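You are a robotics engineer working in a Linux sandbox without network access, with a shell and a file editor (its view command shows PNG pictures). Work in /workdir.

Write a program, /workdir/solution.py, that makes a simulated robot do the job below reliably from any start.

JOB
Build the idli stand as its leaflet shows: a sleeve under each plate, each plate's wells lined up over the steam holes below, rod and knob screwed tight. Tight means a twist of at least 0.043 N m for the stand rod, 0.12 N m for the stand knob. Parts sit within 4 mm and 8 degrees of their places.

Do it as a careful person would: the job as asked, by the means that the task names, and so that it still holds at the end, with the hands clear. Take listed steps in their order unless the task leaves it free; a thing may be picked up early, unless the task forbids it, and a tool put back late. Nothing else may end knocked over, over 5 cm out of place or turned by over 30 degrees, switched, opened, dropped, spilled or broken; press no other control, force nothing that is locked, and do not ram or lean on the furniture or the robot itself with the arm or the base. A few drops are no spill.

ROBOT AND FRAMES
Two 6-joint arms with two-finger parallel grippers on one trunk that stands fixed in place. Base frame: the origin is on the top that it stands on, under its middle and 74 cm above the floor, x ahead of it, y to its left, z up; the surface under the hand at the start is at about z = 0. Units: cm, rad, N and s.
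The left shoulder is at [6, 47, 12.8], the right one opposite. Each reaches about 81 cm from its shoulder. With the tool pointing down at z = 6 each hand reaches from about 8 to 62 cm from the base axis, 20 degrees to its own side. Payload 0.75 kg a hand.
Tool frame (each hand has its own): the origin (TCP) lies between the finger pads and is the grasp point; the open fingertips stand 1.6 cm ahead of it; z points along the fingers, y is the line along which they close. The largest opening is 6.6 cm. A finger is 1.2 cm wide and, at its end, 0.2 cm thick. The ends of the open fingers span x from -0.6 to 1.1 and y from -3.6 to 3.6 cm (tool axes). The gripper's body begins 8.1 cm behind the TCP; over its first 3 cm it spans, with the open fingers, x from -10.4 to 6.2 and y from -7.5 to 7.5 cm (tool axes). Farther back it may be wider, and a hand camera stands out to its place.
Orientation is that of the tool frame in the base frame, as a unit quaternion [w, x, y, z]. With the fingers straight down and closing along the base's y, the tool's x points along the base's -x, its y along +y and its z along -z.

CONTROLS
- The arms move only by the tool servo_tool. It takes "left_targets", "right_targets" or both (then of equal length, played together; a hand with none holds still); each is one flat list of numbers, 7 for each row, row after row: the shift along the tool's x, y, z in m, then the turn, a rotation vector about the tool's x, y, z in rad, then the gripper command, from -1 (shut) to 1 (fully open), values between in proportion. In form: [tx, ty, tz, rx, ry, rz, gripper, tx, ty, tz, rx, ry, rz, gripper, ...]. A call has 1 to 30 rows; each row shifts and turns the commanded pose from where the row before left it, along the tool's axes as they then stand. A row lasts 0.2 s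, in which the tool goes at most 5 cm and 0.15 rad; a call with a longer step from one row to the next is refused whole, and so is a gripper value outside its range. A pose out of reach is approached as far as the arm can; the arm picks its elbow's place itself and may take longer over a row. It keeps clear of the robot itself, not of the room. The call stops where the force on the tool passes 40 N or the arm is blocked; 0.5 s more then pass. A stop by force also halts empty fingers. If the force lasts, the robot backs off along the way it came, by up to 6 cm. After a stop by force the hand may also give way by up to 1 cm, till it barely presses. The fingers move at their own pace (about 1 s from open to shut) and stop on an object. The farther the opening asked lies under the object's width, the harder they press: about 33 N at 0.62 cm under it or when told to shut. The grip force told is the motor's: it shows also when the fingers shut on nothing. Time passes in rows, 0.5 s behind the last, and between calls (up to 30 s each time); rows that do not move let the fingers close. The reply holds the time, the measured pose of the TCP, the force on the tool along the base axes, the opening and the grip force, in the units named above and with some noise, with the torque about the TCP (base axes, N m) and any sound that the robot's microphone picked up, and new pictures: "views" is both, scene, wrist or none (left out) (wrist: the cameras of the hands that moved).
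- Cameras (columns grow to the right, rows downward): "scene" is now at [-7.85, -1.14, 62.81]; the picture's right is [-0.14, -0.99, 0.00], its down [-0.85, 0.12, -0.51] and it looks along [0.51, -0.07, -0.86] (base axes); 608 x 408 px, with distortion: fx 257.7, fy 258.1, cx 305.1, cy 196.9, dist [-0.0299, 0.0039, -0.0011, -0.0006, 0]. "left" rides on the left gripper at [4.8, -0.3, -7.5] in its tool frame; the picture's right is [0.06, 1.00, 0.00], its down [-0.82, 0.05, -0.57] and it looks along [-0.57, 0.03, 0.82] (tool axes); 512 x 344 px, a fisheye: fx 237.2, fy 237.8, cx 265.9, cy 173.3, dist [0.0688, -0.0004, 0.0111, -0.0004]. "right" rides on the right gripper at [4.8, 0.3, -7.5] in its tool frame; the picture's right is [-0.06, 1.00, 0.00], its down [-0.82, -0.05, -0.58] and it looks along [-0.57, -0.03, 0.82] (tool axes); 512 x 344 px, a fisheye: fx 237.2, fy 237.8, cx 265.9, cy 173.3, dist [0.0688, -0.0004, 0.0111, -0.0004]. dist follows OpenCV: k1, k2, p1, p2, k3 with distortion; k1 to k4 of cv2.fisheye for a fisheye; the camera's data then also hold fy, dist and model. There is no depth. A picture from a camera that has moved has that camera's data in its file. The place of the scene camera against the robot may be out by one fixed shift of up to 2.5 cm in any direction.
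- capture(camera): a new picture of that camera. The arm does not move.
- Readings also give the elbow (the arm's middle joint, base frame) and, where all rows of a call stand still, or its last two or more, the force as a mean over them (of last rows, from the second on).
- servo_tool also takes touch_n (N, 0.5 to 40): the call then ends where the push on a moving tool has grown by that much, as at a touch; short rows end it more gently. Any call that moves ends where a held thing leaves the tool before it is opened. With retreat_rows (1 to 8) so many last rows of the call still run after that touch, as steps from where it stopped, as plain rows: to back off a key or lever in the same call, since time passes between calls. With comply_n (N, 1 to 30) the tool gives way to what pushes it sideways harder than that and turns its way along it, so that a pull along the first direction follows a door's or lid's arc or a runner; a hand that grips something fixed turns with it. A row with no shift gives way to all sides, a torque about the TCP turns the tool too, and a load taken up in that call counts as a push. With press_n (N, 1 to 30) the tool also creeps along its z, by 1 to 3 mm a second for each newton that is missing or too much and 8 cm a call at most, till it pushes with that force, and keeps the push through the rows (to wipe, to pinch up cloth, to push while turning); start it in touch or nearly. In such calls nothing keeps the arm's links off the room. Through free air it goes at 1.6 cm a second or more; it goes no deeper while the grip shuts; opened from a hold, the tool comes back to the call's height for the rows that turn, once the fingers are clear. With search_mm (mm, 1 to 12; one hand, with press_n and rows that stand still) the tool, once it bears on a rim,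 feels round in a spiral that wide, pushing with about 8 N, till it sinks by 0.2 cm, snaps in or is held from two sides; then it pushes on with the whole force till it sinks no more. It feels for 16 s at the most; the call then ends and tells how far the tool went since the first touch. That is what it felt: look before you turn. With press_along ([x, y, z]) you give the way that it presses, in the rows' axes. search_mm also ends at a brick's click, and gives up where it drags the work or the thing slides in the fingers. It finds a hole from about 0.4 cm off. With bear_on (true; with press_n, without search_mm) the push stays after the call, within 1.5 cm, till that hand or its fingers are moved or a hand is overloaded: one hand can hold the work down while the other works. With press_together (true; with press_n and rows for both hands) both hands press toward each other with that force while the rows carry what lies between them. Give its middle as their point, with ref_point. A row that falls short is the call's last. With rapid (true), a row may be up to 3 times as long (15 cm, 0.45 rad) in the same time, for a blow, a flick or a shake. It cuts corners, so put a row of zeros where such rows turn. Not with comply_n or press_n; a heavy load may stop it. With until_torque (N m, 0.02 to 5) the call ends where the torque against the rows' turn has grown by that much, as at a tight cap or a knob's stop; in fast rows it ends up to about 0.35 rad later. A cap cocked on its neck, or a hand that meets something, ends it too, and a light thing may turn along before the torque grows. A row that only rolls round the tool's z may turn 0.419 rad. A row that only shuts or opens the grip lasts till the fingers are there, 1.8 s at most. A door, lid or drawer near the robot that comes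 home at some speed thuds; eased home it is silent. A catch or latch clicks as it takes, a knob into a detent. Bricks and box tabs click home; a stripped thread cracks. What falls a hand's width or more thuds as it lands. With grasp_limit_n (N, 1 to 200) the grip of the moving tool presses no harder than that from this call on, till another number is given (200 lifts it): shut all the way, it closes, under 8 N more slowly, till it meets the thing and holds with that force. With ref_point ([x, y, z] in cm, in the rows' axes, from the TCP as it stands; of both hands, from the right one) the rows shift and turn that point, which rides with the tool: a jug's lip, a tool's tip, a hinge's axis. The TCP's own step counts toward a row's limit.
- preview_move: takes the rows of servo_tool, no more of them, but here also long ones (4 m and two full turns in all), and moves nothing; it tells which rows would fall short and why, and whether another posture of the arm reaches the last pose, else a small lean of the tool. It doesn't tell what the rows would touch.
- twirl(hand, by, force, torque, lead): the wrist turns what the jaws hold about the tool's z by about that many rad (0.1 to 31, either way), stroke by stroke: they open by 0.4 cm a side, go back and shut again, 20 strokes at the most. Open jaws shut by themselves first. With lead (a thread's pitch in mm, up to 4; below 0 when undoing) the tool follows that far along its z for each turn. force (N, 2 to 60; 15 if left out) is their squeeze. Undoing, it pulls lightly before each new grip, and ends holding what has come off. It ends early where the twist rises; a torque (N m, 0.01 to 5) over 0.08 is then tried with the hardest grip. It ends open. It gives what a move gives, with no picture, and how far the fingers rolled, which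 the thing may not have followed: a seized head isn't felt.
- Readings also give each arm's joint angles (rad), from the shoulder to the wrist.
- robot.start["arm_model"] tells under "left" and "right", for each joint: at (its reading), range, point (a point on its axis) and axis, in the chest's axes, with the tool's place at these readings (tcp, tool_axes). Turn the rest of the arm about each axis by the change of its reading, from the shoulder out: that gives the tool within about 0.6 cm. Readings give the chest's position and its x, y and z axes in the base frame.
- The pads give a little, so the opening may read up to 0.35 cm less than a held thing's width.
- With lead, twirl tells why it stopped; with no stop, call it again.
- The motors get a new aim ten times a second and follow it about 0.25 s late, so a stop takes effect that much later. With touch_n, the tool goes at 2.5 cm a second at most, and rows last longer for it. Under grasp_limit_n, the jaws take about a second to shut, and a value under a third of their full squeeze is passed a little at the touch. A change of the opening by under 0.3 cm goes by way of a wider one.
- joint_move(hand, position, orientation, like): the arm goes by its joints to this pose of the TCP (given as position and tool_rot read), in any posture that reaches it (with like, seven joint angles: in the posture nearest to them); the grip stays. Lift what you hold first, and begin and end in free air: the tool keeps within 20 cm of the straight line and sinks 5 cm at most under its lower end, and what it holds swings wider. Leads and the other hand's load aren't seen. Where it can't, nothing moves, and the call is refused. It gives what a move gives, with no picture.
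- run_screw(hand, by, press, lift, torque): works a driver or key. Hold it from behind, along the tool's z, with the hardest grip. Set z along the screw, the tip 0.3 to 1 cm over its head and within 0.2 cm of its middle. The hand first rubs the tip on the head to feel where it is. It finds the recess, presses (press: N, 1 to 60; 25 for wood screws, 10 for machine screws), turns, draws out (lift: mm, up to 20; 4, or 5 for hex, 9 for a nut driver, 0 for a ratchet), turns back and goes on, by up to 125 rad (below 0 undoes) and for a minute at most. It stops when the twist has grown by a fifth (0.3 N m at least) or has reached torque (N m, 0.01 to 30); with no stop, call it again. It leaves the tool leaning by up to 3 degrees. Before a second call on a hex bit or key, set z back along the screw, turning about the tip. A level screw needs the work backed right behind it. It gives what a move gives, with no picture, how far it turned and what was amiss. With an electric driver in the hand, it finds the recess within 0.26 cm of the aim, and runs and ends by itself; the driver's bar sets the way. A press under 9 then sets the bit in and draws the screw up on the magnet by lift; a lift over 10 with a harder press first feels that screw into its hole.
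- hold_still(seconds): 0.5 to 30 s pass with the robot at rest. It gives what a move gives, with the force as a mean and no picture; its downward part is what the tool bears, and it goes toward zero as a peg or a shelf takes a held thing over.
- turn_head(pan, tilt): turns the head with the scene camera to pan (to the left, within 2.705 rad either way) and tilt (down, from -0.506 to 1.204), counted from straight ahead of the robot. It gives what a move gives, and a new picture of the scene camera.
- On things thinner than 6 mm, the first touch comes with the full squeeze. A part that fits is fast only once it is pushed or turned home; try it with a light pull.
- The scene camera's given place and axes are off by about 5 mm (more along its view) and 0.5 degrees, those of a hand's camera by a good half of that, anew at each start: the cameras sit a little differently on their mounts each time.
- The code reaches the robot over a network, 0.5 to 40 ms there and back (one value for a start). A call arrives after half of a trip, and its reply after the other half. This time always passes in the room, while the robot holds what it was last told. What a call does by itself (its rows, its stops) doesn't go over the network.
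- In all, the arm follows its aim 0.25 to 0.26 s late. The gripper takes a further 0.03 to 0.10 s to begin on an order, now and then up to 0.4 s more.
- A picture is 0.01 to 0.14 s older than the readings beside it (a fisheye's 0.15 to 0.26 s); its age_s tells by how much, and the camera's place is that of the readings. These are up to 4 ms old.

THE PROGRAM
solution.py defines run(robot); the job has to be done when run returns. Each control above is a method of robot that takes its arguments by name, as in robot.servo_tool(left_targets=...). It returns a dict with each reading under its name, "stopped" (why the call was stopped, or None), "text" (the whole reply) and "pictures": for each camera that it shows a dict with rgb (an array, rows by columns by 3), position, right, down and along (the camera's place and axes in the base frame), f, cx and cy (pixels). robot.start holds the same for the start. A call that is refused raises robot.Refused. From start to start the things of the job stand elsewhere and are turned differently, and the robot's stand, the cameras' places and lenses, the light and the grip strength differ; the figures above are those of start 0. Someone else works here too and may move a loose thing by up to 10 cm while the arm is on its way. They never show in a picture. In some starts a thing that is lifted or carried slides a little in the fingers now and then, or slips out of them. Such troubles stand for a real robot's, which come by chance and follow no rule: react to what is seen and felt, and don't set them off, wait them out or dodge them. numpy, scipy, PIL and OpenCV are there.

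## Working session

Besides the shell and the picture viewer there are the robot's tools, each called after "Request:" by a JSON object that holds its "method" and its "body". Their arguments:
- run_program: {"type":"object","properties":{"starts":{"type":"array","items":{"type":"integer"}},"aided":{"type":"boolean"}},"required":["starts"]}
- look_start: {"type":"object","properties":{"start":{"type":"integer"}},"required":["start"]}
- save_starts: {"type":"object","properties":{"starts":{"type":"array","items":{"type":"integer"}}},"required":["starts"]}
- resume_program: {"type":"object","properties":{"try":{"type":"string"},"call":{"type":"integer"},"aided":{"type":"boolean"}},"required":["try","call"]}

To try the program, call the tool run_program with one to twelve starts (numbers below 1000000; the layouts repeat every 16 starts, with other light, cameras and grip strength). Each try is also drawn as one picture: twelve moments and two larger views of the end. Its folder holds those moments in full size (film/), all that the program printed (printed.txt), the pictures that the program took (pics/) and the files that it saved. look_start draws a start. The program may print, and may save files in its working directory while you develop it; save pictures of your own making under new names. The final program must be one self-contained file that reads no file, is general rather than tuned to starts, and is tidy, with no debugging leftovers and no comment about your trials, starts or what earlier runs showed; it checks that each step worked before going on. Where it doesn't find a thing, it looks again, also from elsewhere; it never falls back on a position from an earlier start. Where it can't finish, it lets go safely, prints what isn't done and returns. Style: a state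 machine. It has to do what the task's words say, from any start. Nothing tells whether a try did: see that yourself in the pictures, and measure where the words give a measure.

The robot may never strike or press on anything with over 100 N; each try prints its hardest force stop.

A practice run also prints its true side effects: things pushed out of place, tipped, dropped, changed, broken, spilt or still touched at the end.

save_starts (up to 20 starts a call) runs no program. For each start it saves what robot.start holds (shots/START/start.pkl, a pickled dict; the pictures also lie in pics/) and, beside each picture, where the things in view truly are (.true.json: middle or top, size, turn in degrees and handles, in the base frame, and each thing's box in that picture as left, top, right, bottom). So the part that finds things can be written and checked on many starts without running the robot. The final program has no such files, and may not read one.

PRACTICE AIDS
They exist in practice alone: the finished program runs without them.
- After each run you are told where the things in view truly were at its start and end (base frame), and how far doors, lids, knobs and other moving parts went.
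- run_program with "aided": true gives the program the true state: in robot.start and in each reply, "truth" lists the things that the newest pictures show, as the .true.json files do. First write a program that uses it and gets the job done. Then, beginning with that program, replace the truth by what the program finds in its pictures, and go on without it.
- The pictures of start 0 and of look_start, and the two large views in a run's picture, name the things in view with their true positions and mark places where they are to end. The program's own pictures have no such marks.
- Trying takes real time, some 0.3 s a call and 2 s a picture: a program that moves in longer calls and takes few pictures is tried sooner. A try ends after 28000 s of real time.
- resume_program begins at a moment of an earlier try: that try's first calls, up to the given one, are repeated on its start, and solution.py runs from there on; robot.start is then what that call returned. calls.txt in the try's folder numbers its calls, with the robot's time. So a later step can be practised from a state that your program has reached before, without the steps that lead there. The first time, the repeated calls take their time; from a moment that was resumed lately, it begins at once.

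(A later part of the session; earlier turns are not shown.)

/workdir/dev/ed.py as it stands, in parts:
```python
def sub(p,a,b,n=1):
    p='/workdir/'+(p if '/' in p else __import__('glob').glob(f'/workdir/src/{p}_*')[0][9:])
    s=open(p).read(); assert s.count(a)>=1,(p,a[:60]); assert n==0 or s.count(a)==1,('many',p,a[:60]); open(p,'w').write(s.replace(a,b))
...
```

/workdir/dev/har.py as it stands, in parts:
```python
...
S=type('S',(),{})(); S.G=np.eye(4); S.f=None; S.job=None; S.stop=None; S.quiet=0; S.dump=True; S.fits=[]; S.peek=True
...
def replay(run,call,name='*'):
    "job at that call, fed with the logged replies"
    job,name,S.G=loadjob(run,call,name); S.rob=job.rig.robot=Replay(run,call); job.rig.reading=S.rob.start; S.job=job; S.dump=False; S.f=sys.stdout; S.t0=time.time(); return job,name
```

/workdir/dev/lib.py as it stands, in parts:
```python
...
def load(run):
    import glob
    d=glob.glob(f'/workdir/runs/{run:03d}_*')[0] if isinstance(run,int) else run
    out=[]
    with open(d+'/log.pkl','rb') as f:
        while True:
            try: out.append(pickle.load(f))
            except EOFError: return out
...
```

```bash
cd /workdir; cat src/40_parts.py src/42_things.py src/45_finding.py
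```

```text
# ----------------------------------------------------------------------- the shapes of things
# Each part's frame lies in the middle of its underside, with z up along its hole.

PLATE_RADIUS, PLATE_HEIGHT, PLATE_FLOOR, PLATE_WALL, PLATE_HOLE = 6.98, 2.4, 1.52, 0.27, 0.505
WELL_OFFSET, WELL_RADIUS, WELL_STEP = 3.85, 2.55, 120 * DEG
WELLS = [WELL_OFFSET * level(i * WELL_STEP) + PLATE_FLOOR * Z for i in range(3)]
FOOT_RADIUS, FOOT_RIM, FOOT_FLOOR, FOOT_WALL = 5.8, 1.13, 0.38, 0.3
BOSS_RADIUS, BOSS_TOP, BOSS_HOLE = 1.32, 1.8, 0.36
SLEEVE_RADIUS, SLEEVE_HEIGHT, SLEEVE_HOLE = 1.1, 2.8, 0.4
ROD_RADIUS, ROD_LENGTH, THREAD_RADIUS, TIP_LENGTH, STUB_LENGTH = 0.4, 21.1, 0.3, 1.2, 1.2
KNOB_RADIUS, KNOB_HEIGHT, KNOB_BRIM, KNOB_CROWN, NECK_RADIUS, NECK_HEIGHT = 1.44, 3.2, 2.86, 1.06, 0.81, 1.76
BOARD, SOCKET, SOCKET_RADIUS, SOCKET_TOP = np.array([9.25, 4.2, 1.0]), np.array([-7.1, 0, 0]), 1.25, 4.0
PEGS, PEG_RADIUS, PEG_TOP = list(itertools.product((-2.8, 2.2, 7.2), (-2.4, 2.4))), 0.35, 2.2
LEAFLET_WIDTH, LEAFLET_LENGTH, LEAFLET_LEAN = 42.0, 31.5, 29 * DEG


def plate_outline(eye):
    floor = np.vstack([circle(well, WELL_RADIUS, 40, BRIGHT) for well in WELLS]
                      + [circle(PLATE_FLOOR * Z, PLATE_HOLE, 12, DARK)])
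    return np.vstack([floor[behind(eye, floor, PLATE_HEIGHT, PLATE_RADIUS - PLATE_WALL - 0.2)],
                      far_arc(eye, PLATE_HEIGHT, PLATE_RADIUS, 36, BRIGHT, 2.8)])


def boss_outline(eye):
    return np.vstack([circle(BOSS_TOP * Z, BOSS_RADIUS, 24, EITHER), circle(BOSS_TOP * Z, BOSS_HOLE, 12, DARK),
                      limbs(eye, BOSS_RADIUS, FOOT_FLOOR + 0.2, BOSS_TOP - 0.2, 4, EITHER),
                      near_arc(eye, FOOT_FLOOR, BOSS_RADIUS, 8, EITHER)])


def foot_outline(eye):
    return np.vstack([circle(FOOT_RIM * Z, FOOT_RADIUS, 72, BRIGHT), boss_outline(eye)])


def sleeve_outline(eye):
    outline = [barrel(eye, SLEEVE_RADIUS, 0, SLEEVE_HEIGHT, 10, EITHER)]
    end = np.clip(eye[2], 0, SLEEVE_HEIGHT)
    if abs(eye[2] - end) > 0.15 * norm(eye):
        outline += [near_arc(eye, end, SLEEVE_RADIUS, 10, EITHER), circle(end * Z, SLEEVE_HOLE, 14, DARK)]
    return np.vstack(outline)


def sleeve_side(eye):
    """The half of a sleeve's side that faces the eye."""
    ends = [near_arc(eye, height, SLEEVE_RADIUS - 0.1, 10, BRIGHT, 2.2) for height in (0, SLEEVE_HEIGHT)]
    ends[0][:, 6:9], ends[1][:, 6:9] = -Z, Z
    return np.vstack([limbs(eye, SLEEVE_RADIUS - 0.1, 0.2, SLEEVE_HEIGHT - 0.2, 10, BRIGHT), *ends])


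def knob_outline(eye):
    steep = eye[2] - KNOB_HEIGHT > np.hypot(*eye[:2])
    top = far_arc(eye, *((KNOB_BRIM, KNOB_RADIUS) if steep else (KNOB_HEIGHT, KNOB_CROWN)), 10, DARK, 1.8)
    chin = near_arc(eye, NECK_HEIGHT, KNOB_RADIUS, 14, DARK, 2.8)
    top[:, 8], chin[:, 8] = 1, -1
    neck = barrel(eye, NECK_RADIUS, 0, NECK_HEIGHT, 8, DARK)
    neck = neck[(neck[:, 2] < NECK_HEIGHT) & ~behind(eye, neck, NECK_HEIGHT, KNOB_RADIUS + 0.15)]
    if len(neck):
        chin = chin[abs(chin[:, :3] @ level(heading(eye) + np.pi / 2)) > NECK_RADIUS]
    return np.vstack([limbs(eye, KNOB_RADIUS, NECK_HEIGHT + 0.1, KNOB_BRIM - 0.1, 5, DARK), top, chin, neck,
                      near_arc(eye, KNOB_HEIGHT, KNOB_CROWN, 6, BRIGHT, 2.0)])


def stub_outline(eye, shaft=2.5):
    """The upper end of the rod with so much of its shaft; the frame lies in its top."""
    return np.vstack([far_arc(eye, -0.02, THREAD_RADIUS - 0.06, 12, EITHER),
                      near_arc(eye, -0.06, THREAD_RADIUS - 0.04, 6, EITHER, 1.8),
                      limbs(eye, THREAD_RADIUS, -0.85, -0.15, 8, EITHER),
                      near_arc(eye, -STUB_LENGTH - 0.05, ROD_RADIUS, 5 * (shaft > 0), EITHER),
                      limbs(eye, ROD_RADIUS, -STUB_LENGTH - shaft, -STUB_LENGTH - 0.1, int(4 * shaft), EITHER)])


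def tip_outline(eye, shaft=4.0):
    """The lower end of the rod with so much of its shaft."""
    return np.vstack([limbs(eye, THREAD_RADIUS, 0.1, TIP_LENGTH - 0.35, 6, EITHER),
                      near_arc(eye, 0.03, THREAD_RADIUS - 0.02, 8, EITHER),
                      near_arc(eye, TIP_LENGTH, ROD_RADIUS - 0.02, 5, EITHER),
                      limbs(eye, ROD_RADIUS, TIP_LENGTH + 0.1, TIP_LENGTH + shaft, int(4 * shaft), EITHER)])


def board_outline(eye):
    corners = [BOARD * (i, j, 1) for i, j in ((1, 1), (-1, 1), (-1, -1), (1, -1))]
    return np.vstack([line(a, b, unit((a + b) * (1, 1, 0)), int(2 * norm(b - a)), BRIGHT)
                      for a, b in zip(corners, corners[1:] + corners[:1])])


def socket_outline(eye):
    return np.vstack([barrel(eye, SOCKET_RADIUS, BOARD[2], SOCKET_TOP, 10, EITHER),
                      near_arc(eye, SOCKET_TOP, SOCKET_RADIUS, 10, BRIGHT)])


def leaflet_outline(eye):
    left, up = LEAFLET_WIDTH / 2 * Y + 0.3 * Z, 0.7 * LEAFLET_LENGTH * about(1, LEAFLET_LEAN) @ Z
    right = left * (1, -1, 1)
    return np.vstack([line(left, right, -Z, 40, BRIGHT), line(left, left + up, Y, 20, BRIGHT),
                      line(right, right + up, -Y, 20, BRIGHT)])


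OUTLINES = {"plate": plate_outline, "sleeve": sleeve_outline, "knob": knob_outline, "foot": foot_outline}


def finger_outline(opening):
    """The edges of the fingertips that the hand's camera sees, in the tool's frame."""
    edges = []
    for side in (-1, 1):
        y = opening / 2 - 0.01
        edges += [line((-0.101, side * (y + 0.014), 1.4), (-1.56, side * (y + 0.35), -3.4), -X, 20, DARK),
                  line((0.11, side * y, 1.6), (0.76, side * y, 1.6), Z, 8, DARK),
                  line((1.017, side * (y + 0.19), 1.3), (1.701, side * (y + 1.06), -1.6), X, 14, DARK)]
    return np.vstack(edges)


def finger_hulls(opening):
    """Convex bodies, in the tool's frame, that together cover the fingers in the hand's picture."""
    hulls = []
    for side in (-1, 1):
        def section(z, back, front, inner, outer):
            return [(x, side * (opening / 2 + y), z) for x in (back, front) for y in (inner, outer)]
        tip, waist = section(1.6, -0.05, 0.95, 0, 0.2), section(-2.0, -1.15, 1.85, 0.2, 1.6)
        root = section(-6.9, -2.6, 3.2, 0.5, 4.4)
        hulls += [np.array(tip + waist), np.array(waist + root)]
    return hulls


# A solid is an upright box whose sides are pushed out by a radius: middle (3), half size (3), radius.

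def cylinder(radius, low, high, x=0.0, y=0.0):
    return [x, y, (low + high) / 2, 0, 0, (high - low) / 2, radius]


def box(low, high):
    return [*(np.add(low, high) / 2), *(np.subtract(high, low) / 2), 0]


def surface(solid):
    """Points whose hull is the solid."""
    core = np.array(list(itertools.product(np.linspace(-1, 1, 7), repeat=3))) * solid[3:6]
    ring = solid[6] * level(np.arange(16 if solid[6] else 1) * np.pi / 8)
    return (np.unique(core, axis=0)[:, None] + ring + solid[:3]).reshape(-1, 3)


BODIES = {
    "plate": [cylinder(PLATE_RADIUS, 0, PLATE_HEIGHT)],
    "sleeve": [cylinder(SLEEVE_RADIUS, 0, SLEEVE_HEIGHT)],
    "knob": [cylinder(KNOB_RADIUS, 0, KNOB_HEIGHT)],
    "foot": [cylinder(FOOT_RADIUS, 0, FOOT_RIM), cylinder(BOSS_RADIUS, 0, BOSS_TOP)],
    "rod": [cylinder(ROD_RADIUS, 0, ROD_LENGTH)],
    "holder": [box(BOARD * (-1, -1, 0), BOARD), cylinder(SOCKET_RADIUS, 0, SOCKET_TOP, *SOCKET[:2])]
              + [cylinder(PEG_RADIUS, 0, PEG_TOP, *peg) for peg in PEGS],
    "leaflet": [box((0, -LEAFLET_WIDTH / 2, 0), (6, LEAFLET_WIDTH / 2, LEAFLET_LENGTH))],
    "wall": [box((0, -200, -20), (40, 200, 200))],
    "mast": [cylinder(5.1, 0, 3.4), cylinder(4.4, 0, 6.5), cylinder(3.6, 0, 11)],
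    "pole": [cylinder(3.2, 10 * i, 10 * i + 10, 0.8 - 1.6 * i) for i in range(1, 7)],
    "turning hand": [cylinder(9, 26, 30), cylinder(13, 29, 46)],
    "pedestal": [cylinder(11, 0, 7), cylinder(7, 0, 19)],
}


@dataclass(eq=False)
class Thing:
    kind: str
    pose: np.ndarray
    failures: int = 0

    @property
    def body(self):
        return np.array(BODIES[self.kind])

    @property
    def place(self):
        return self.pose[:3, 3]

    @property
    def middle(self):
        return carry(self.pose, self.body[0, :3])

    @property
    def radius(self):
        return self.body[0, 6]

    @property
    def bottom(self):
        return self.place[2] if self.upright else self.middle[2] - self.radius

    @property
    def upright(self):
        return self.pose[2, 2] > 0.9


# ------------------------------------------------------------------------------ finding things

def summed(values, weights):
    return cv2.filter2D(values.astype(np.float32), -1, weights.astype(np.float32), borderType=cv2.BORDER_CONSTANT)


def likeness(picture, known, template, mask):
    """Normalised correlation of a template, centred on each point, over the known points only."""
    picture = (picture - picture[known].mean()) * known
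    count = np.maximum(summed(known, mask), 1)
    mean, level_of = summed(picture, mask) / count, summed(known, template * mask) / count
    joint = summed(picture, template * mask) / count - mean * level_of
    spread = np.maximum(summed(picture ** 2, mask) / count - mean ** 2, 0) + 100
    own = np.maximum(summed(known, template ** 2 * mask) / count - level_of ** 2, 0) + 0.01
    return joint / np.sqrt(spread * own) * np.minimum(1, count / mask.sum() / 0.7)


def peaks(score, least, spacing, most):
    """Rows and columns of the highest points of a map that lie some pixels apart."""
    score = score.astype(np.float32)
    for _ in range(most):
        row, column = np.unravel_index(score.argmax(), score.shape)
        if score[row, column] < least:
            return
        yield row, column
        cv2.circle(score, (int(column), int(row)), int(spacing), -1.0, -1)


def grid_over(area, step):
    return np.arange(area[0], area[1], step), np.arange(area[2], area[3], step)


def find_plates(view, area, rough=False, height=0.0):
    """The plates that lie at a height within an area (x from, x to, y from, y to)."""
    step = 0.4
    xs, ys = grid_over(area, step)
    picture, known = view.plan(view.smooth[..., 0], xs, ys, height + PLATE_FLOOR)
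    if known.sum() < 500:
        return []
    u, v = np.meshgrid(*[np.arange(-20, 21) * step] * 2, indexing="ij")
    yaws, maps = np.arange(0, WELL_STEP, 10 * DEG), []
    for yaw in yaws:
        wells = np.min([np.hypot(u - w[0], v - w[1]) for w in WELLS @ about(2, yaw).T], 0) < WELL_RADIUS
        template = np.maximum(wells, 0.25 * (np.hypot(u, v) < PLATE_RADIUS))
        maps.append(likeness(picture, known, template, np.hypot(u, v) < 7.6))
    found, tilt = [], (4 if rough else 1) * DEG
    for row, column in peaks(np.max(maps, 0), 0.55, 9 / step, 8):
        guess = standing(xs[row], ys[column], height, yaws[np.argmax([m[row, column] for m in maps])])
        slack = [tilt, tilt, 8 * DEG, 1, 1, 1.5 if rough else 0.3]
        fit = match(view, plate_outline, guess, slack, (8, 5, 3, 2, 1.5, 1.5))
        if fit.quality > 0.6 and fit.shown > 0.5:
            found.append(fit)
    return found


def around(place, reach):
    return place[0] - reach, place[0] + reach, place[1] - reach, place[1] + reach


def grey_spots(view, area, radius, height, least):
    """Places where a grey disc of this radius seems to lie at this height, with colour round it."""
    step = radius / 5
    xs, ys = grid_over(area, step)
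    grey, known = view.plan(view.grey, xs, ys, height)
    beyond = [(line - eye) * height / (view.eye[2] - height) + line for line, eye in zip((xs, ys), view.eye)]
    known &= np.outer(*[(far > line[0] + 1) & (far < line[-1] - 1) for far, line in zip(beyond, (xs, ys))])
    off = np.hypot(*np.meshgrid(*[np.arange(-9, 10) / 5] * 2))
    means = []
    for mask in (off < 0.95, (off > 1.25) & (off < 1.8)):
        count = summed(known, mask)
        means.append(summed(grey * known, mask) / np.maximum(count, 0.6 * mask.sum()))
    score = np.where(known & (count > 0.3 * mask.sum()), means[0] - means[1], 0)
    return [np.array([xs[row], ys[column], height]) for row, column in peaks(score, least, 10, 20)]


def find_foot(view, area):
    fits = [seek(view, foot_outline, standing(*place[:2]), upright_within(0.7, 0.2))
            for place in grey_spots(view, area, FOOT_RADIUS, FOOT_RIM, 0.5)]
    return max((fit for fit in fits if fit.quality > 0.45 and fit.shown > 0.5),
               key=lambda fit: fit.quality, default=None)


def may_rest(holder, place, floor, doubt):
    """Whether a small part at this place can rest on the table (floor 0) or else on the board."""
    beyond = (abs(carry(inverse(holder.pose), place)[:2]) - BOARD[:2]).max() if holder else np.inf
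    return beyond < doubt if floor else beyond > SLEEVE_RADIUS - doubt


# The ways in which small parts rest: kind, radius and height of its grey spot, and its poses.
LYING = [standing(0, 0, 0, yaw) @ pose((-SLEEVE_HEIGHT / 2, 0, SLEEVE_RADIUS), about(1, np.pi / 2))
         for yaw in np.arange(0, np.pi, 30 * DEG)]
RESTS = [("sleeve", SLEEVE_RADIUS, SLEEVE_HEIGHT, [np.eye(4)]), ("knob", 1.8, 2.2, [np.eye(4)]),
         ("sleeve", 1.5, 1.3, LYING)]


def rate(view, clear, kind, guess, face):
    """Matches a small part that rests on a level top and whose grey face lies so high above
    that.  Returns a mark up to 1, the kind and the match."""
    if guess[2, 2] < 0.5:
        fit = seek(clear.greyed(), sleeve_side, guess, [10 * DEG, 0.3 * DEG, 0.3 * DEG, 0.15, 0.35, 0.35], 0)
        eye = inverse(fit.local)[:3, 3]
        return 0.72 * scores(fit.view, sleeve_side(eye), fit.pose, max(1.5, 80 / norm(eye))), kind, fit
    fit = seek(view, OUTLINES[kind], guess, upright_within(0.45, 0.15), 0)
    grey = sample(view.grey, view.project(carry(fit.pose, circle(face * Z, 0.65, 8, EITHER)[:, :3]))).mean()
    return fit.quality * min(fit.shown + 0.2, 1) * min(grey + 0.4, 1), kind, fit


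def find_small_parts(view, area, others, holder):
    """The sleeves and knobs that lie between the other things, each as its kind and its match."""
    clear, rated, found = view.without(others), [], []
    for kind, radius, height, poses in RESTS:
        for spot, floor in itertools.product(grey_spots(clear, area, radius, height, 0.3), (0, BOARD[2])):
            place = spot + (view.eye - spot) * floor / (view.eye[2] - height)
            for rest in poses if may_rest(holder, place, floor, 0.9) else ():
                mark, _, fit = rate(view, clear, kind, standing(*place[:2], floor) @ rest, height)
                rated.append((mark - 0.2 * (not may_rest(holder, carry(fit.pose, 1.4 * Z), floor, 0.35)), kind, fit))
    for mark, kind, fit in sorted(rated, key=lambda entry: -entry[0]):
        sight = carry(fit.local, 1.5 * Z)
        if mark > 0.55 and all(norm(np.cross(sight, unit(carry(other.local, 1.5 * Z)))) > 1.9 for _, other in found):
            found.append((kind, fit))
    return found


def find_fingers(picture, arm):
    """The pose of the tool in its camera."""
    view, outline = View(picture), finger_outline(arm.opening)
    view.pose = CAMERA_MOUNT[arm.side]
    guesses = pose(list(itertools.product(np.linspace(-0.8, 0.8, 11), repeat=3)))
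    return match(view, lambda eye: outline, guesses[scores(view, outline, guesses, 2).argmax()], [0.005] * 3 + [0.5] * 3)


def find_holder(view, area):
    xs, ys = grid_over(area, 0.4)
    wood, known = view.plan(view.wood, xs, ys, BOARD[2])
    count, labels, stats, _ = cv2.connectedComponentsWithStats(((wood > 0.5) & known).astype(np.uint8))
    if count < 2 or stats[1:, cv2.CC_STAT_AREA].max() * 0.4 ** 2 < 2 * BOARD.prod():
        return None
    rows, columns = np.nonzero(labels == 1 + stats[1:, cv2.CC_STAT_AREA].argmax())
    points = np.stack([xs[rows], ys[columns]], 1)
    yaw = heading(np.linalg.eigh(np.cov(points.T))[1][:, 1])
    fit = match(view, board_outline, standing(*points.mean(0), 0, yaw), [0.1 * DEG, 0.1 * DEG, 5 * DEG, 1, 1, 0.1])
    ends = [fit.pose @ standing(0, 0, 0, spin) for spin in (0, np.pi)]
    sockets = [end @ pose(SOCKET) for end in ends]
    marks = [scores(view, socket_outline(carry(inverse(socket), view.eye)), socket) for socket in sockets]
    return Thing("holder", ends[int(np.argmax(marks))]) if fit.quality > 0.4 else None


def find_leaflet(view, area):
    xs, ys = grid_over(area, 1.0)
    guesses = standing(xs[:, None, None], ys[:, None], 0, np.arange(-12, 13, 3) * DEG).reshape(-1, 4, 4)
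    guess = guesses[scores(view, leaflet_outline(X)[::2], guesses, 2.5).argmax()]
    fit = match(view, leaflet_outline, guess, [0.1 * DEG, 1 * DEG, 3 * DEG, 1, 1, 0.1])
    return Thing("leaflet", fit.pose @ pose(axes=about(1, LEAFLET_LEAN))) if fit.quality > 0.4 else None


def find_table(view):
    """The area that the table takes up."""
    xs, ys = grid_over((-15, 100, -100, 100), 0.5)
    blue, known = view.plan(view.blue, xs, ys, 0.0)
    top = cv2.morphologyEx(((blue > 0.5) & known).astype(np.uint8), cv2.MORPH_OPEN, np.ones((5, 5))) > 0
    rows, columns = xs[top.sum(1) > 30], ys[top.sum(0) > 30]
    return (rows.min() + 2, rows.max(), columns.min(), columns.max()) if len(rows) and len(columns) else None
```

```bash
cd /workdir; cat dev/fits.py; cat dev/ed.py; cat dev/rp.py; OMP_NUM_THREADS=1 python3 dev/fits.py 32 86 screw_rod '<genexpr>' | tail
```

```text
"fits.py RUN CALL STATE who [first] : replay and draw the fits"
import sys; sys.path.insert(0,'/workdir/dev')
from har import *
from ov import tile,sheet,opts
def collect(run,call,name='*'):
    job,name=replay(run,call,name); S.f=None
    try: job.run(getattr(job,name))
    except (Stop,AssertionError) as e: print('end',S.rob.n,repr(e))
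    return S.fits
if __name__=='__main__':
    install(); F=collect(int(sys.argv[1]),int(sys.argv[2]),sys.argv[3]); ims=[]
    for n,who,r,shape in F:
        if who in sys.argv[4].split(','):
            o=shape(inverse(r.local)[:3,3]); P=carry(r.pose,o[:,:3]); px=r.view.project(P); half=max(30,.62*np.ptp(px,axis=0).max())
            ims.append(tile(r.view,(P.max(0)+P.min(0))/2,opts(r,shape),half,270,f'{n} {who} {r.quality:.2f}'))
    k=int(sys.argv[5]) if len(sys.argv)>5 else 0; print(len(ims)); sheet(ims[k:k+18],6)
def sub(p,a,b,n=1):
    p='/workdir/'+(p if '/' in p else __import__('glob').glob(f'/workdir/src/{p}_*')[0][9:])
    s=open(p).read(); assert s.count(a)>=1,(p,a[:60]); assert n==0 or s.count(a)==1,('many',p,a[:60]); open(p,'w').write(s.replace(a,b))
def cut(p,a,b,new):
    p='/workdir/'+(p if '/' in p else __import__('glob').glob(f'/workdir/src/{p}_*')[0][9:])
    s=open(p).read(); i=s.index(a); j=s.index(b,i) if b else len(s); open(p,'w').write(s[:i]+new+s[j:])
"rp.py RUN call:state ... : replay single states with the present code"
import sys; sys.path.insert(0,'/workdir/dev')
from har import *
install()
for a in sys.argv[2:]:
    c,n=a.split(':'); job,name=replay(int(sys.argv[1]),int(c),n); t=time.time()
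    try: getattr(job,name)()
    except (Stop,AssertionError,Trouble,KeyError) as e: print('   end',S.rob.n,repr(e))
    print('   cpu %.1f'%(time.time()-t))
screw_rod: the top of the rod is not where it was
pick: the sleeve is not where it was
aim: the right arm stopped: stopped in row 14 (right hand): the held thing left the tool; the commanded pose is now the measured one
screw_knob: the fingers did not close on the knobTraceback (most recent call last):
  File "/workdir/dev/fits.py", line 11, in <module>
    install(); F=collect(int(sys.argv[1]),int(sys.argv[2]),sys.argv[3]); ims=[]
                 ~~~~~~~^^^^^^^^^^^^^^^^^^^^^^^^^^^^^^^^^^^^^^^^^^^^^^^
  File "/workdir/dev/fits.py", line 7, in collect
    try: job.run(getattr(job,name))
         ~~~~~~~^^^^^^^^^^^^^^^^^^^
  File "/workdir/dev/core.py", line 1759, in run
    state = state()
  File "/workdir/dev/har.py", line 42, in g
    try: r=f(job)
           ~^^^^^
  File "/workdir/dev/core.py", line 2119, in recover
    self.hand.look()
    ~~~~~~~~~~~~~~^^
  File "/workdir/dev/har.py", line 28, in g
    r=f(*a,**k)
  File "/workdir/dev/core.py", line 1543, in look
    view = arm.view()
  File "/workdir/dev/core.py", line 1144, in view
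    view = View(self.rig.reading["pictures"][self.side])
                ~~~~~~~~~~~~~~~~~~~~~~~~~~~~^^^^^^^^^^^
KeyError: 'right'
```

```bash
cd /workdir; cat src/55_room.py; cat src/10_geometry.py | sed -n '1,40p'
```

```text
# ------------------------------------------------------------------------------ keeping clear
# Arms and what they carry are taken as balls: middle (3) and radius.

FINGER_BALLS = [(0.5, 0.1, 1.15, 0.6), (0.4, 0.3, 0.1, 0.9), (0.35, 0.6, -1.5, 1.4),
                (0.3, 1.0, -3.5, 2.0), (0.3, 1.9, -6.2, 2.9)]
PALM_BALLS = ([(x, y, -9.35, 2.2) for x in (-1.3, 1.3) for y in (-6, -3, 0, 3, 6)]
              + [(4.5, 0, -8.7, 2.6), (-5, 0, -12, 3.0), (-7.2, 0, -12, 3.0), (-9.4, 0, -12, 3.2)]
              + [(0, 0, z, 3.8) for z in (-13, -17, -20.5)])
PART_BALLS = {
    "sleeve": [(0, 0, z, 1.25) for z in (0.8, 2.0)],
    "knob": [(0, 0, 0.7, 0.9), (0, 0, 2.3, 1.6)],
    "rod": [(0, 0, z, 0.8) for z in np.linspace(0.7, ROD_LENGTH - 0.7, 15)],
    "plate": [(*radius * level(angle)[:2], 1.2, 1.5) for radius, count in ((5.7, 18), (3, 8), (0, 1))
              for angle in np.arange(count) * 2 * np.pi / count],
    "foot": [(*5 * level(angle)[:2], 0.6, 0.95) for angle in np.arange(20) * np.pi / 10],
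}
LEVERS = np.array([50, 50, 40, 20, 22, 12])      # about how far a turn of each joint moves the hand


def hand_balls(opening, load=None):
    """The balls of a hand and its load in the tool's frame, those that may touch the table first."""
    balls = [(x, side * (opening / 2 + y), z, r) for x, y, z, r in FINGER_BALLS for side in (-1, 1)]
    if load:
        balls = [(*carry(load.pose, ball[:3]), ball[3]) for ball in PART_BALLS[load.kind]] + balls
    return np.array(balls + PALM_BALLS)


def arm_balls(model, joints, balls):
    """The middles and radii of a hand's balls and of those of its forearm, in the base frame."""
    elbow, wrist, tool, _ = chain(joints + model.error(joints))
    forearm = elbow[..., None, :] + np.linspace(0, 0.85, 6)[:, None] * (wrist - elbow)[..., None, :]
    return (carry(model.base, np.concatenate([carry(tool, balls[:, :3]), forearm], -2)),
            np.r_[balls[:, 3], 5, [3.6] * 5])


def sweep(start, end):
    return norm((end - start) * LEVERS, axis=-1)


def strain(joints):
    """Grows toward the ends of the joints' ranges."""
    share = (2 * joints - JOINT_LOW - JOINT_HIGH) / (JOINT_HIGH - JOINT_LOW)
    return 2 * (share ** 6).sum(-1) + 0.15 * joints[..., 3] ** 2


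class Room:
    """What one arm, with its fingers so far open and a load posed in its tool's frame, must
    keep clear of: the things, the other arm and the table."""

    def __init__(self, arm, things, opening, load=None):
        self.model, self.balls, self.start = arm.model, hand_balls(opening, load), arm.joints
        self.low = len(self.balls) - len(PALM_BALLS) - 4
        solids = [(inverse(thing.pose @ pose(solid[:3])), solid[3:]) for thing in things for solid in thing.body]
        self.frames, self.sizes = (np.array(column, np.float32) for column in zip(*solids))
        other = arm.other
        self.other = arm_balls(other.model, other.joints, hand_balls(other.opening, other.load))

    def gaps(self, points):
        """How far points are from the nearest thing."""
        local = np.asarray(points, np.float32) @ self.frames[:, :3, :3].transpose(2, 1, 0).reshape(3, -1)
        out = abs(local.reshape(*local.shape[:-1], 3, -1) + self.frames[:, :3, 3].T) - self.sizes[:, :3].T
        flat = np.hypot(np.maximum(out[..., 0, :], 0), np.maximum(out[..., 1, :], 0)) - self.sizes[:, 3]
        high = out[..., 2, :]
        return (np.hypot(np.maximum(flat, 0), np.maximum(high, 0)) + np.minimum(np.maximum(flat, high), 0)).min(-1)

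    def beside(self, points):
        """How far points are from the other arm."""
        return (cdist(points.reshape(-1, 3), self.other[0]) - self.other[1]).min(1).reshape(points.shape[:-1])

    def clearance(self, joints, floor=None):
        """The least gap in each posture.  Unless a floor is given, fingers and load may go
        down to the table."""
        middles, radii = arm_balls(self.model, joints, self.balls)
        over = middles[..., 2] - (floor or 0)
        if floor is None:
            over[..., :self.low] += 3
        return (np.min([self.gaps(middles), over, self.beside(middles) - 1], 0) - radii).min(-1)

    def cost(self, tools, least=0.5):
        """How awkward each tool pose is; infinite if it is out of reach or too close to something."""
        joints = self.model.joints_for(tools)
        cost, reached = np.full(joints.shape[:-1], np.inf), within_range(joints)
        if reached.any():
            gap = self.clearance(joints[reached])
            cost[reached] = np.where(gap > least, strain(joints[reached]) + 3 * np.exp(least - gap), np.inf)
        return cost

    def detour(self, tools):
        """A cost for how far the arm has to go to each pose."""
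        return 0.02 * np.nan_to_num(sweep(self.start, self.model.joints_for(tools)))

    def sees(self, tools, points, size):
        """From which tool poses the camera shows all these points of a thing of this size."""
        eye = self.model.mount[:3, 3]
        rays = carry(inverse(tools), points) - eye
        reach, rays = norm(rays, axis=-1, keepdims=True), unit(rays)
        local = rays @ self.model.mount[:3, :3]
        framed = (local[..., 2] > 0.64) & (abs(local[..., 1]) < 0.56)
        middles, radii = self.balls[:-len(PALM_BALLS), :3] - eye, self.balls[:-len(PALM_BALLS), 3]
        nearest = np.clip(rays @ middles.T, 0, reach)[..., None] * rays[..., None, :]
        shown = (framed & (norm(nearest - middles, axis=-1) > radii).all(-1)).all(-1)
        eyes = carry(tools[shown], eye)
        lines = np.linspace(points[0] + size * unit(eyes - points[0]), eyes, 24)
        shown[shown] = np.minimum(self.gaps(lines), self.beside(lines)).min(0) > 0.2 if len(eyes) else False
        return shown

    def route(self, goal, margin):
        """Postures that lead to a goal with a margin, which may shrink toward the ends."""
        start, floor = self.start, KNOB_HEIGHT
        ends = np.array([start, goal])
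        tight = self.clearance(ends, floor)

        def is_free(postures):
            eased = tight[:, None] - 0.15 + 0.12 * np.maximum(sweep(ends[:, None], postures) - 4, 0)
            return self.clearance(postures, floor) >= np.minimum(margin, eased.min(0))

        tools, chance = self.model.tool(ends), np.random.default_rng(0)
        asides = [self.model.joints_for(move) for by in (4, 8, 14)
                  for move in (raised(tools, by), tools @ pose(-by * Z))]
        for spread, margin in ((0.25, margin), (0.45, margin), (0.7, margin), (0.4, margin / 2)):
            shares = np.clip(chance.uniform(-0.2, 1.2, (160, 1)), 0, 1)
            nodes = np.vstack(asides + [start + shares * (goal - start) + chance.normal(0, spread, (160, 6))])
            nodes = nodes[within_range(nodes)]
            nodes = np.vstack([ends, nodes[is_free(nodes)]])
            lengths, checked = sweep(nodes[:, None], nodes) + 12, set()
            for _ in range(250):
                before = dijkstra(lengths, indices=1, return_predecessors=True)[1]
                way = [0]
                while before[way[-1]] >= 0:
                    way.append(before[way[-1]])
                if len(way) == 1:
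                    break
                for i, j in zip(way, way[1:]):
                    if (i, j) not in checked and not is_free(
                            np.linspace(nodes[i], nodes[j], int(lengths[i, j] / 1.5))).all():
                        lengths[i, j] = lengths[j, i] = 0
                        break
                    checked.add((i, j))
                else:
                    return nodes[way[1:]]
        raise Trouble("there is no free way")
"""Builds the idli stand: foot, rod, six times a sleeve and a plate, then the knob.

The readings of the arms are off by several degrees, so the program first fits a model of both
arms and all cameras to its pictures of the plates.  A state machine then takes the parts one by
one: it looks, grips, measures the part in the fingers against its place, fits it and checks it.
Lengths are in cm and angles in rad; a pose is a 4 x 4 matrix.
"""
import contextlib
import copy
import itertools
from dataclasses import dataclass

import cv2
import numpy as np
from scipy.ndimage import map_coordinates
from scipy.optimize import least_squares
from scipy.sparse.csgraph import dijkstra
from scipy.spatial.distance import cdist
from scipy.spatial.transform import Rotation
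from scipy.stats import qmc


class Trouble(Exception):
    """A step did not go as planned."""


# ---------------------------------------------------------------------------------- geometry

X, Y, Z = np.eye(3)
DEG = np.pi / 180
norm = np.linalg.norm


def turn(vector):
    return Rotation.from_rotvec(vector).as_matrix()


def turn_of(matrix):
    return Rotation.from_matrix(matrix).as_rotvec()
```

```bash
cd /workdir; python3 - <<'E'
import sys; sys.path.insert(0,'dev')
from ed import *
sub('dev/fits.py',"except (Stop,AssertionError) as e","except (Stop,AssertionError,KeyError) as e")
sub('dev/fits.py',"job,name=replay(run,call,name); S.f=None","job,name=replay(run,call,name); S.f=None; S.stop=lambda j,n:S.rob.n>call+int(os.environ.get('N',30))")
E
OMP_NUM_THREADS=1 python3 dev/fits.py 32 86 screw_rod '<genexpr>' | tail -3; ls runs/032_start14/pics | sed -n '1,5p;40,60p'
```

```text
screw_rod: the top of the rod is not where it was
end 136 Stop()
4
000_left.json
000_left.png
000_right.json
000_right.png
000_scene.json
053_right.png
063_right.json
063_right.png
065_right.json
065_right.png
069_left.json
069_left.png
075_left.json
075_left.png
097_scene.json
097_scene.png
099_left.json
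099_left.png
102_left.json
102_left.png
109_right.json
109_right.png
112_right.json
112_right.png
113_right.json
113_right.png
```

View /workdir/pics/m.png

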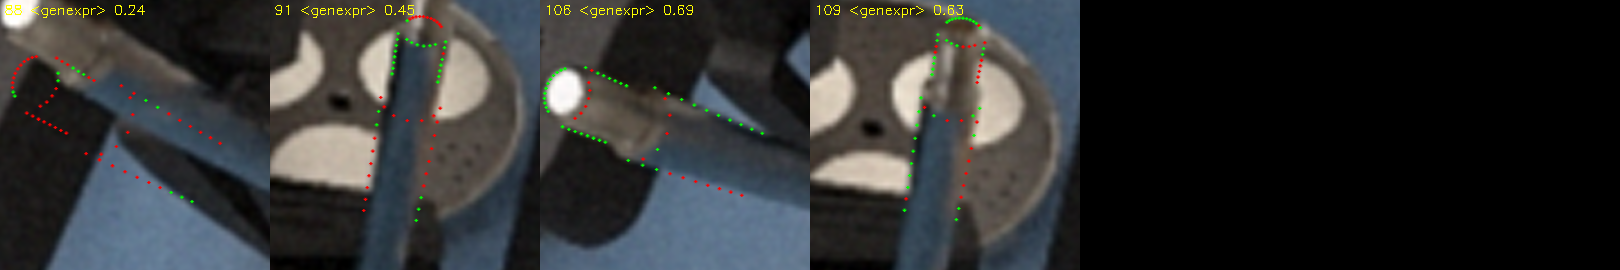

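```bash
cd /workdir; for r in 031_start0 032_start14; do grep -n "roll" runs/$r/trace.txt | head -11 | cut -c1-170; done; cat > /tmp/a.py <<'E'
import sys,collections,glob,re; sys.path.insert(0,'/workdir/dev')
from lib import load
for r in (27,28,29,30,31,32):
    try: L=load(r)
    except Exception as e: print(r,e); continue
    print(r,[max(e[2].get(s+'_grip_force',0) for e in L) for s in('left','right')],[(n,e[2]['heard']) for n,e in enumerate(L) if 'heard' in e[2]])
E
OMP_NUM_THREADS=1 python3 /tmp/a.py; grep "seek look\|seek measure_plate" runs/031_start0/trace.txt runs/032_start14/trace.txt | awk '{print $2,$4,$5,$7,$8,$9,$10,$11,$12,$13,$14}' | python3 -c "
import sys,re
for l in sys.stdin:
    v=[float(x) for x in re.findall(r'-?\d+\.\d*',l)]
    if len(v)>=7 and (max(map(abs,v[1:4]))>.15 or max(map(abs,v[4:7]))>2.5): print(l.strip())
" | head -40
```

```text
132: 133     roll 5.4 {} False None q6 2.69 M [0.09, 0.12, -0.03] F [1.8, -2.3, 1.6] [29.96  6.19 20.28] 0.69
133: 137     roll 5.4 {} False None q6 2.70 M [0.13, -0.01, 0.02] F [-0.2, 0.8, 0.0] [29.89  6.19 20.23] 0.69
134: 141     roll 5.4 {} False None q6 2.70 M [-0.12, -0.07, -0.02] F [-0.8, 0.7, 0.3] [29.93  6.19 20.1 ] 0.69
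135: 145     roll 5.4 {} False None q6 2.70 M [0.04, 0.01, 0.01] F [1.0, -0.7, 0.2] [29.87  6.18 19.96] 0.69
136: 149     roll 5.4 {} False None q6 2.69 M [0.02, 0.13, -0.03] F [0.6, -2.5, -0.2] [29.96  6.12 19.79] 0.7
137: 153     roll 5.4 {} False None q6 2.70 M [0.0, 0.04, -0.01] F [0.6, 0.0, 2.9] [30.    6.15 19.72] 0.7
138: 158     roll 5.4 {'rate': 0.1, 'until_torque': 0.06} False None q6 2.69 M [-0.01, 0.03, 0.04] F [1.2, -2.6, 1.7] [30.01  6.17 19.61] 0.69
139: 162     roll 5.4 {'rate': 0.1, 'until_torque': 0.06} True stopped in row 5 (left hand): the torque grew by the amount asked; the commanded pose is now the measured o
140: 166     roll 1.0 {'rate': 0.1} False None q6 -1.72 M [0.04, 0.1, 0.13] F [1.0, -1.5, -0.1] [30.02  6.25 19.68] 0.69
141: 168     roll 1.7 {} False None q6 -0.00 M [0.03, 0.01, -0.03] F [0.6, -1.2, 0.4] [30.04  6.21 19.67] 3.49
101: 116     roll 5.4 {'grasp_limit_n': 15} None q6 2.69 M [-0.08, 0.05, -0.04] F [1.0, 1.9, 0.7] [18.9  -9.88 20.3 ] 0.69
102: 118     roll 5.4 {'grasp_limit_n': 15} None q6 2.70 M [-0.02, 0.07, 0.02] F [0.2, 1.8, -0.2] [18.92 -9.86 20.21] 0.69
103: 120     roll 5.4 {'grasp_limit_n': 15} None q6 2.70 M [0.02, 0.03, 0.0] F [-0.3, 1.7, 0.5] [18.94 -9.83 20.12] 0.72
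104: 122     roll 5.4 {'grasp_limit_n': 15} None q6 2.70 M [-0.13, 0.1, -0.01] F [0.9, 1.6, 0.2] [18.91 -9.86 19.95] 0.69
105: 124     roll 5.4 {'grasp_limit_n': 15} None q6 2.70 M [0.1, 0.02, 0.02] F [0.3, 0.0, 0.3] [18.95 -9.83 19.86] 0.69
106: 126     roll 5.4 {'grasp_limit_n': 15} None q6 2.70 M [0.07, -0.01, -0.01] F [0.2, -0.7, -0.6] [18.92 -9.87 19.76] 0.72
107: 128     roll 5.4 {'grasp_limit_n': 15} None q6 2.70 M [-0.02, 0.0, 0.04] F [0.6, 1.6, 1.3] [18.96 -9.86 19.65] 0.69
108: 131     roll 4.4 {'until_torque': 0.06} stopped in row 3 (ri q6 -2.52 M [-0.08, -0.05, -0.08] F [-0.3, 0.1, 0.6] [18.94 -9.9  19.56] 0.69
109: 132     roll 0.9 {} None q6 -1.65 M [0.02, -0.02, 0.09] F [-0.1, -0.7, 0.1] [18.87 -9.89 19.55] 0.69
110: 133     roll 1.6 {'grasp_limit_n': 200} None q6 0.01 M [0.01, 0.0, 0.02] F [-0.5, -0.2, -0.3] [18.93 -9.9  19.54] 3.48
733: 588     roll 5.4 {'grasp_limit_n': 8} None q6 2.69 M [0.07, -0.02, 0.01] F [0.0, -2.5, 0.3] [ 18.96 -10.32  24.55] 2.91
27 [33.3, 0.2] []
28 [33.3, 33.8] []
29 [0.1, 0.1] []
30 [0.1, 0.1] []
31 [33.9, 33.8] []
32 [32.6, 32.9] [(507, 'thud')]
219 look q0.43 d[0.33 0.02 0.21] r[ 2.6 -0.8 8.7]
302 look q0.76 d[-0.12 -0.14 -0.05] r[-2.5 -0.3 -5.7]
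367 look q0.42 d[ 0.2 -0.07 -0.19] r[ 2.3 -1.1 9.2]
379 look q0.11 d[ 0.45 -0.08 0.05] r[ 0.4 -0.2 3.7]
425 look q0.61 d[-0.21 -0.01 0.07] r[ 0.1 0.3 -0.1]
535 look q0.28 d[ 0.09 -0.09 0.15] r[ 2.9 3.6 -2.9]
218 look q0.74 d[ 0.02 -0. -0.02] r[-0.1 -2.7 0.1]
278 look q0.78 d[-0.22 -0.01 -0.14] r[ 0.3 -2.2 -0.2]
312 measure_plate q0.88 d[ 0.06 0.16 -0.05] r[2. 0.1 0.4]
377 measure_plate q0.85 d[0.11 0. 0.3 ] r[ 0.2 1.5 -2.2]
380 measure_plate q0.89 d[ 0.05 -0. 0.17] r[-0.3 1.8 -1.8]
411 look q0.76 d[-0.25 -0.02 -0.21] r[ 0. 0.1 -0. ]
```

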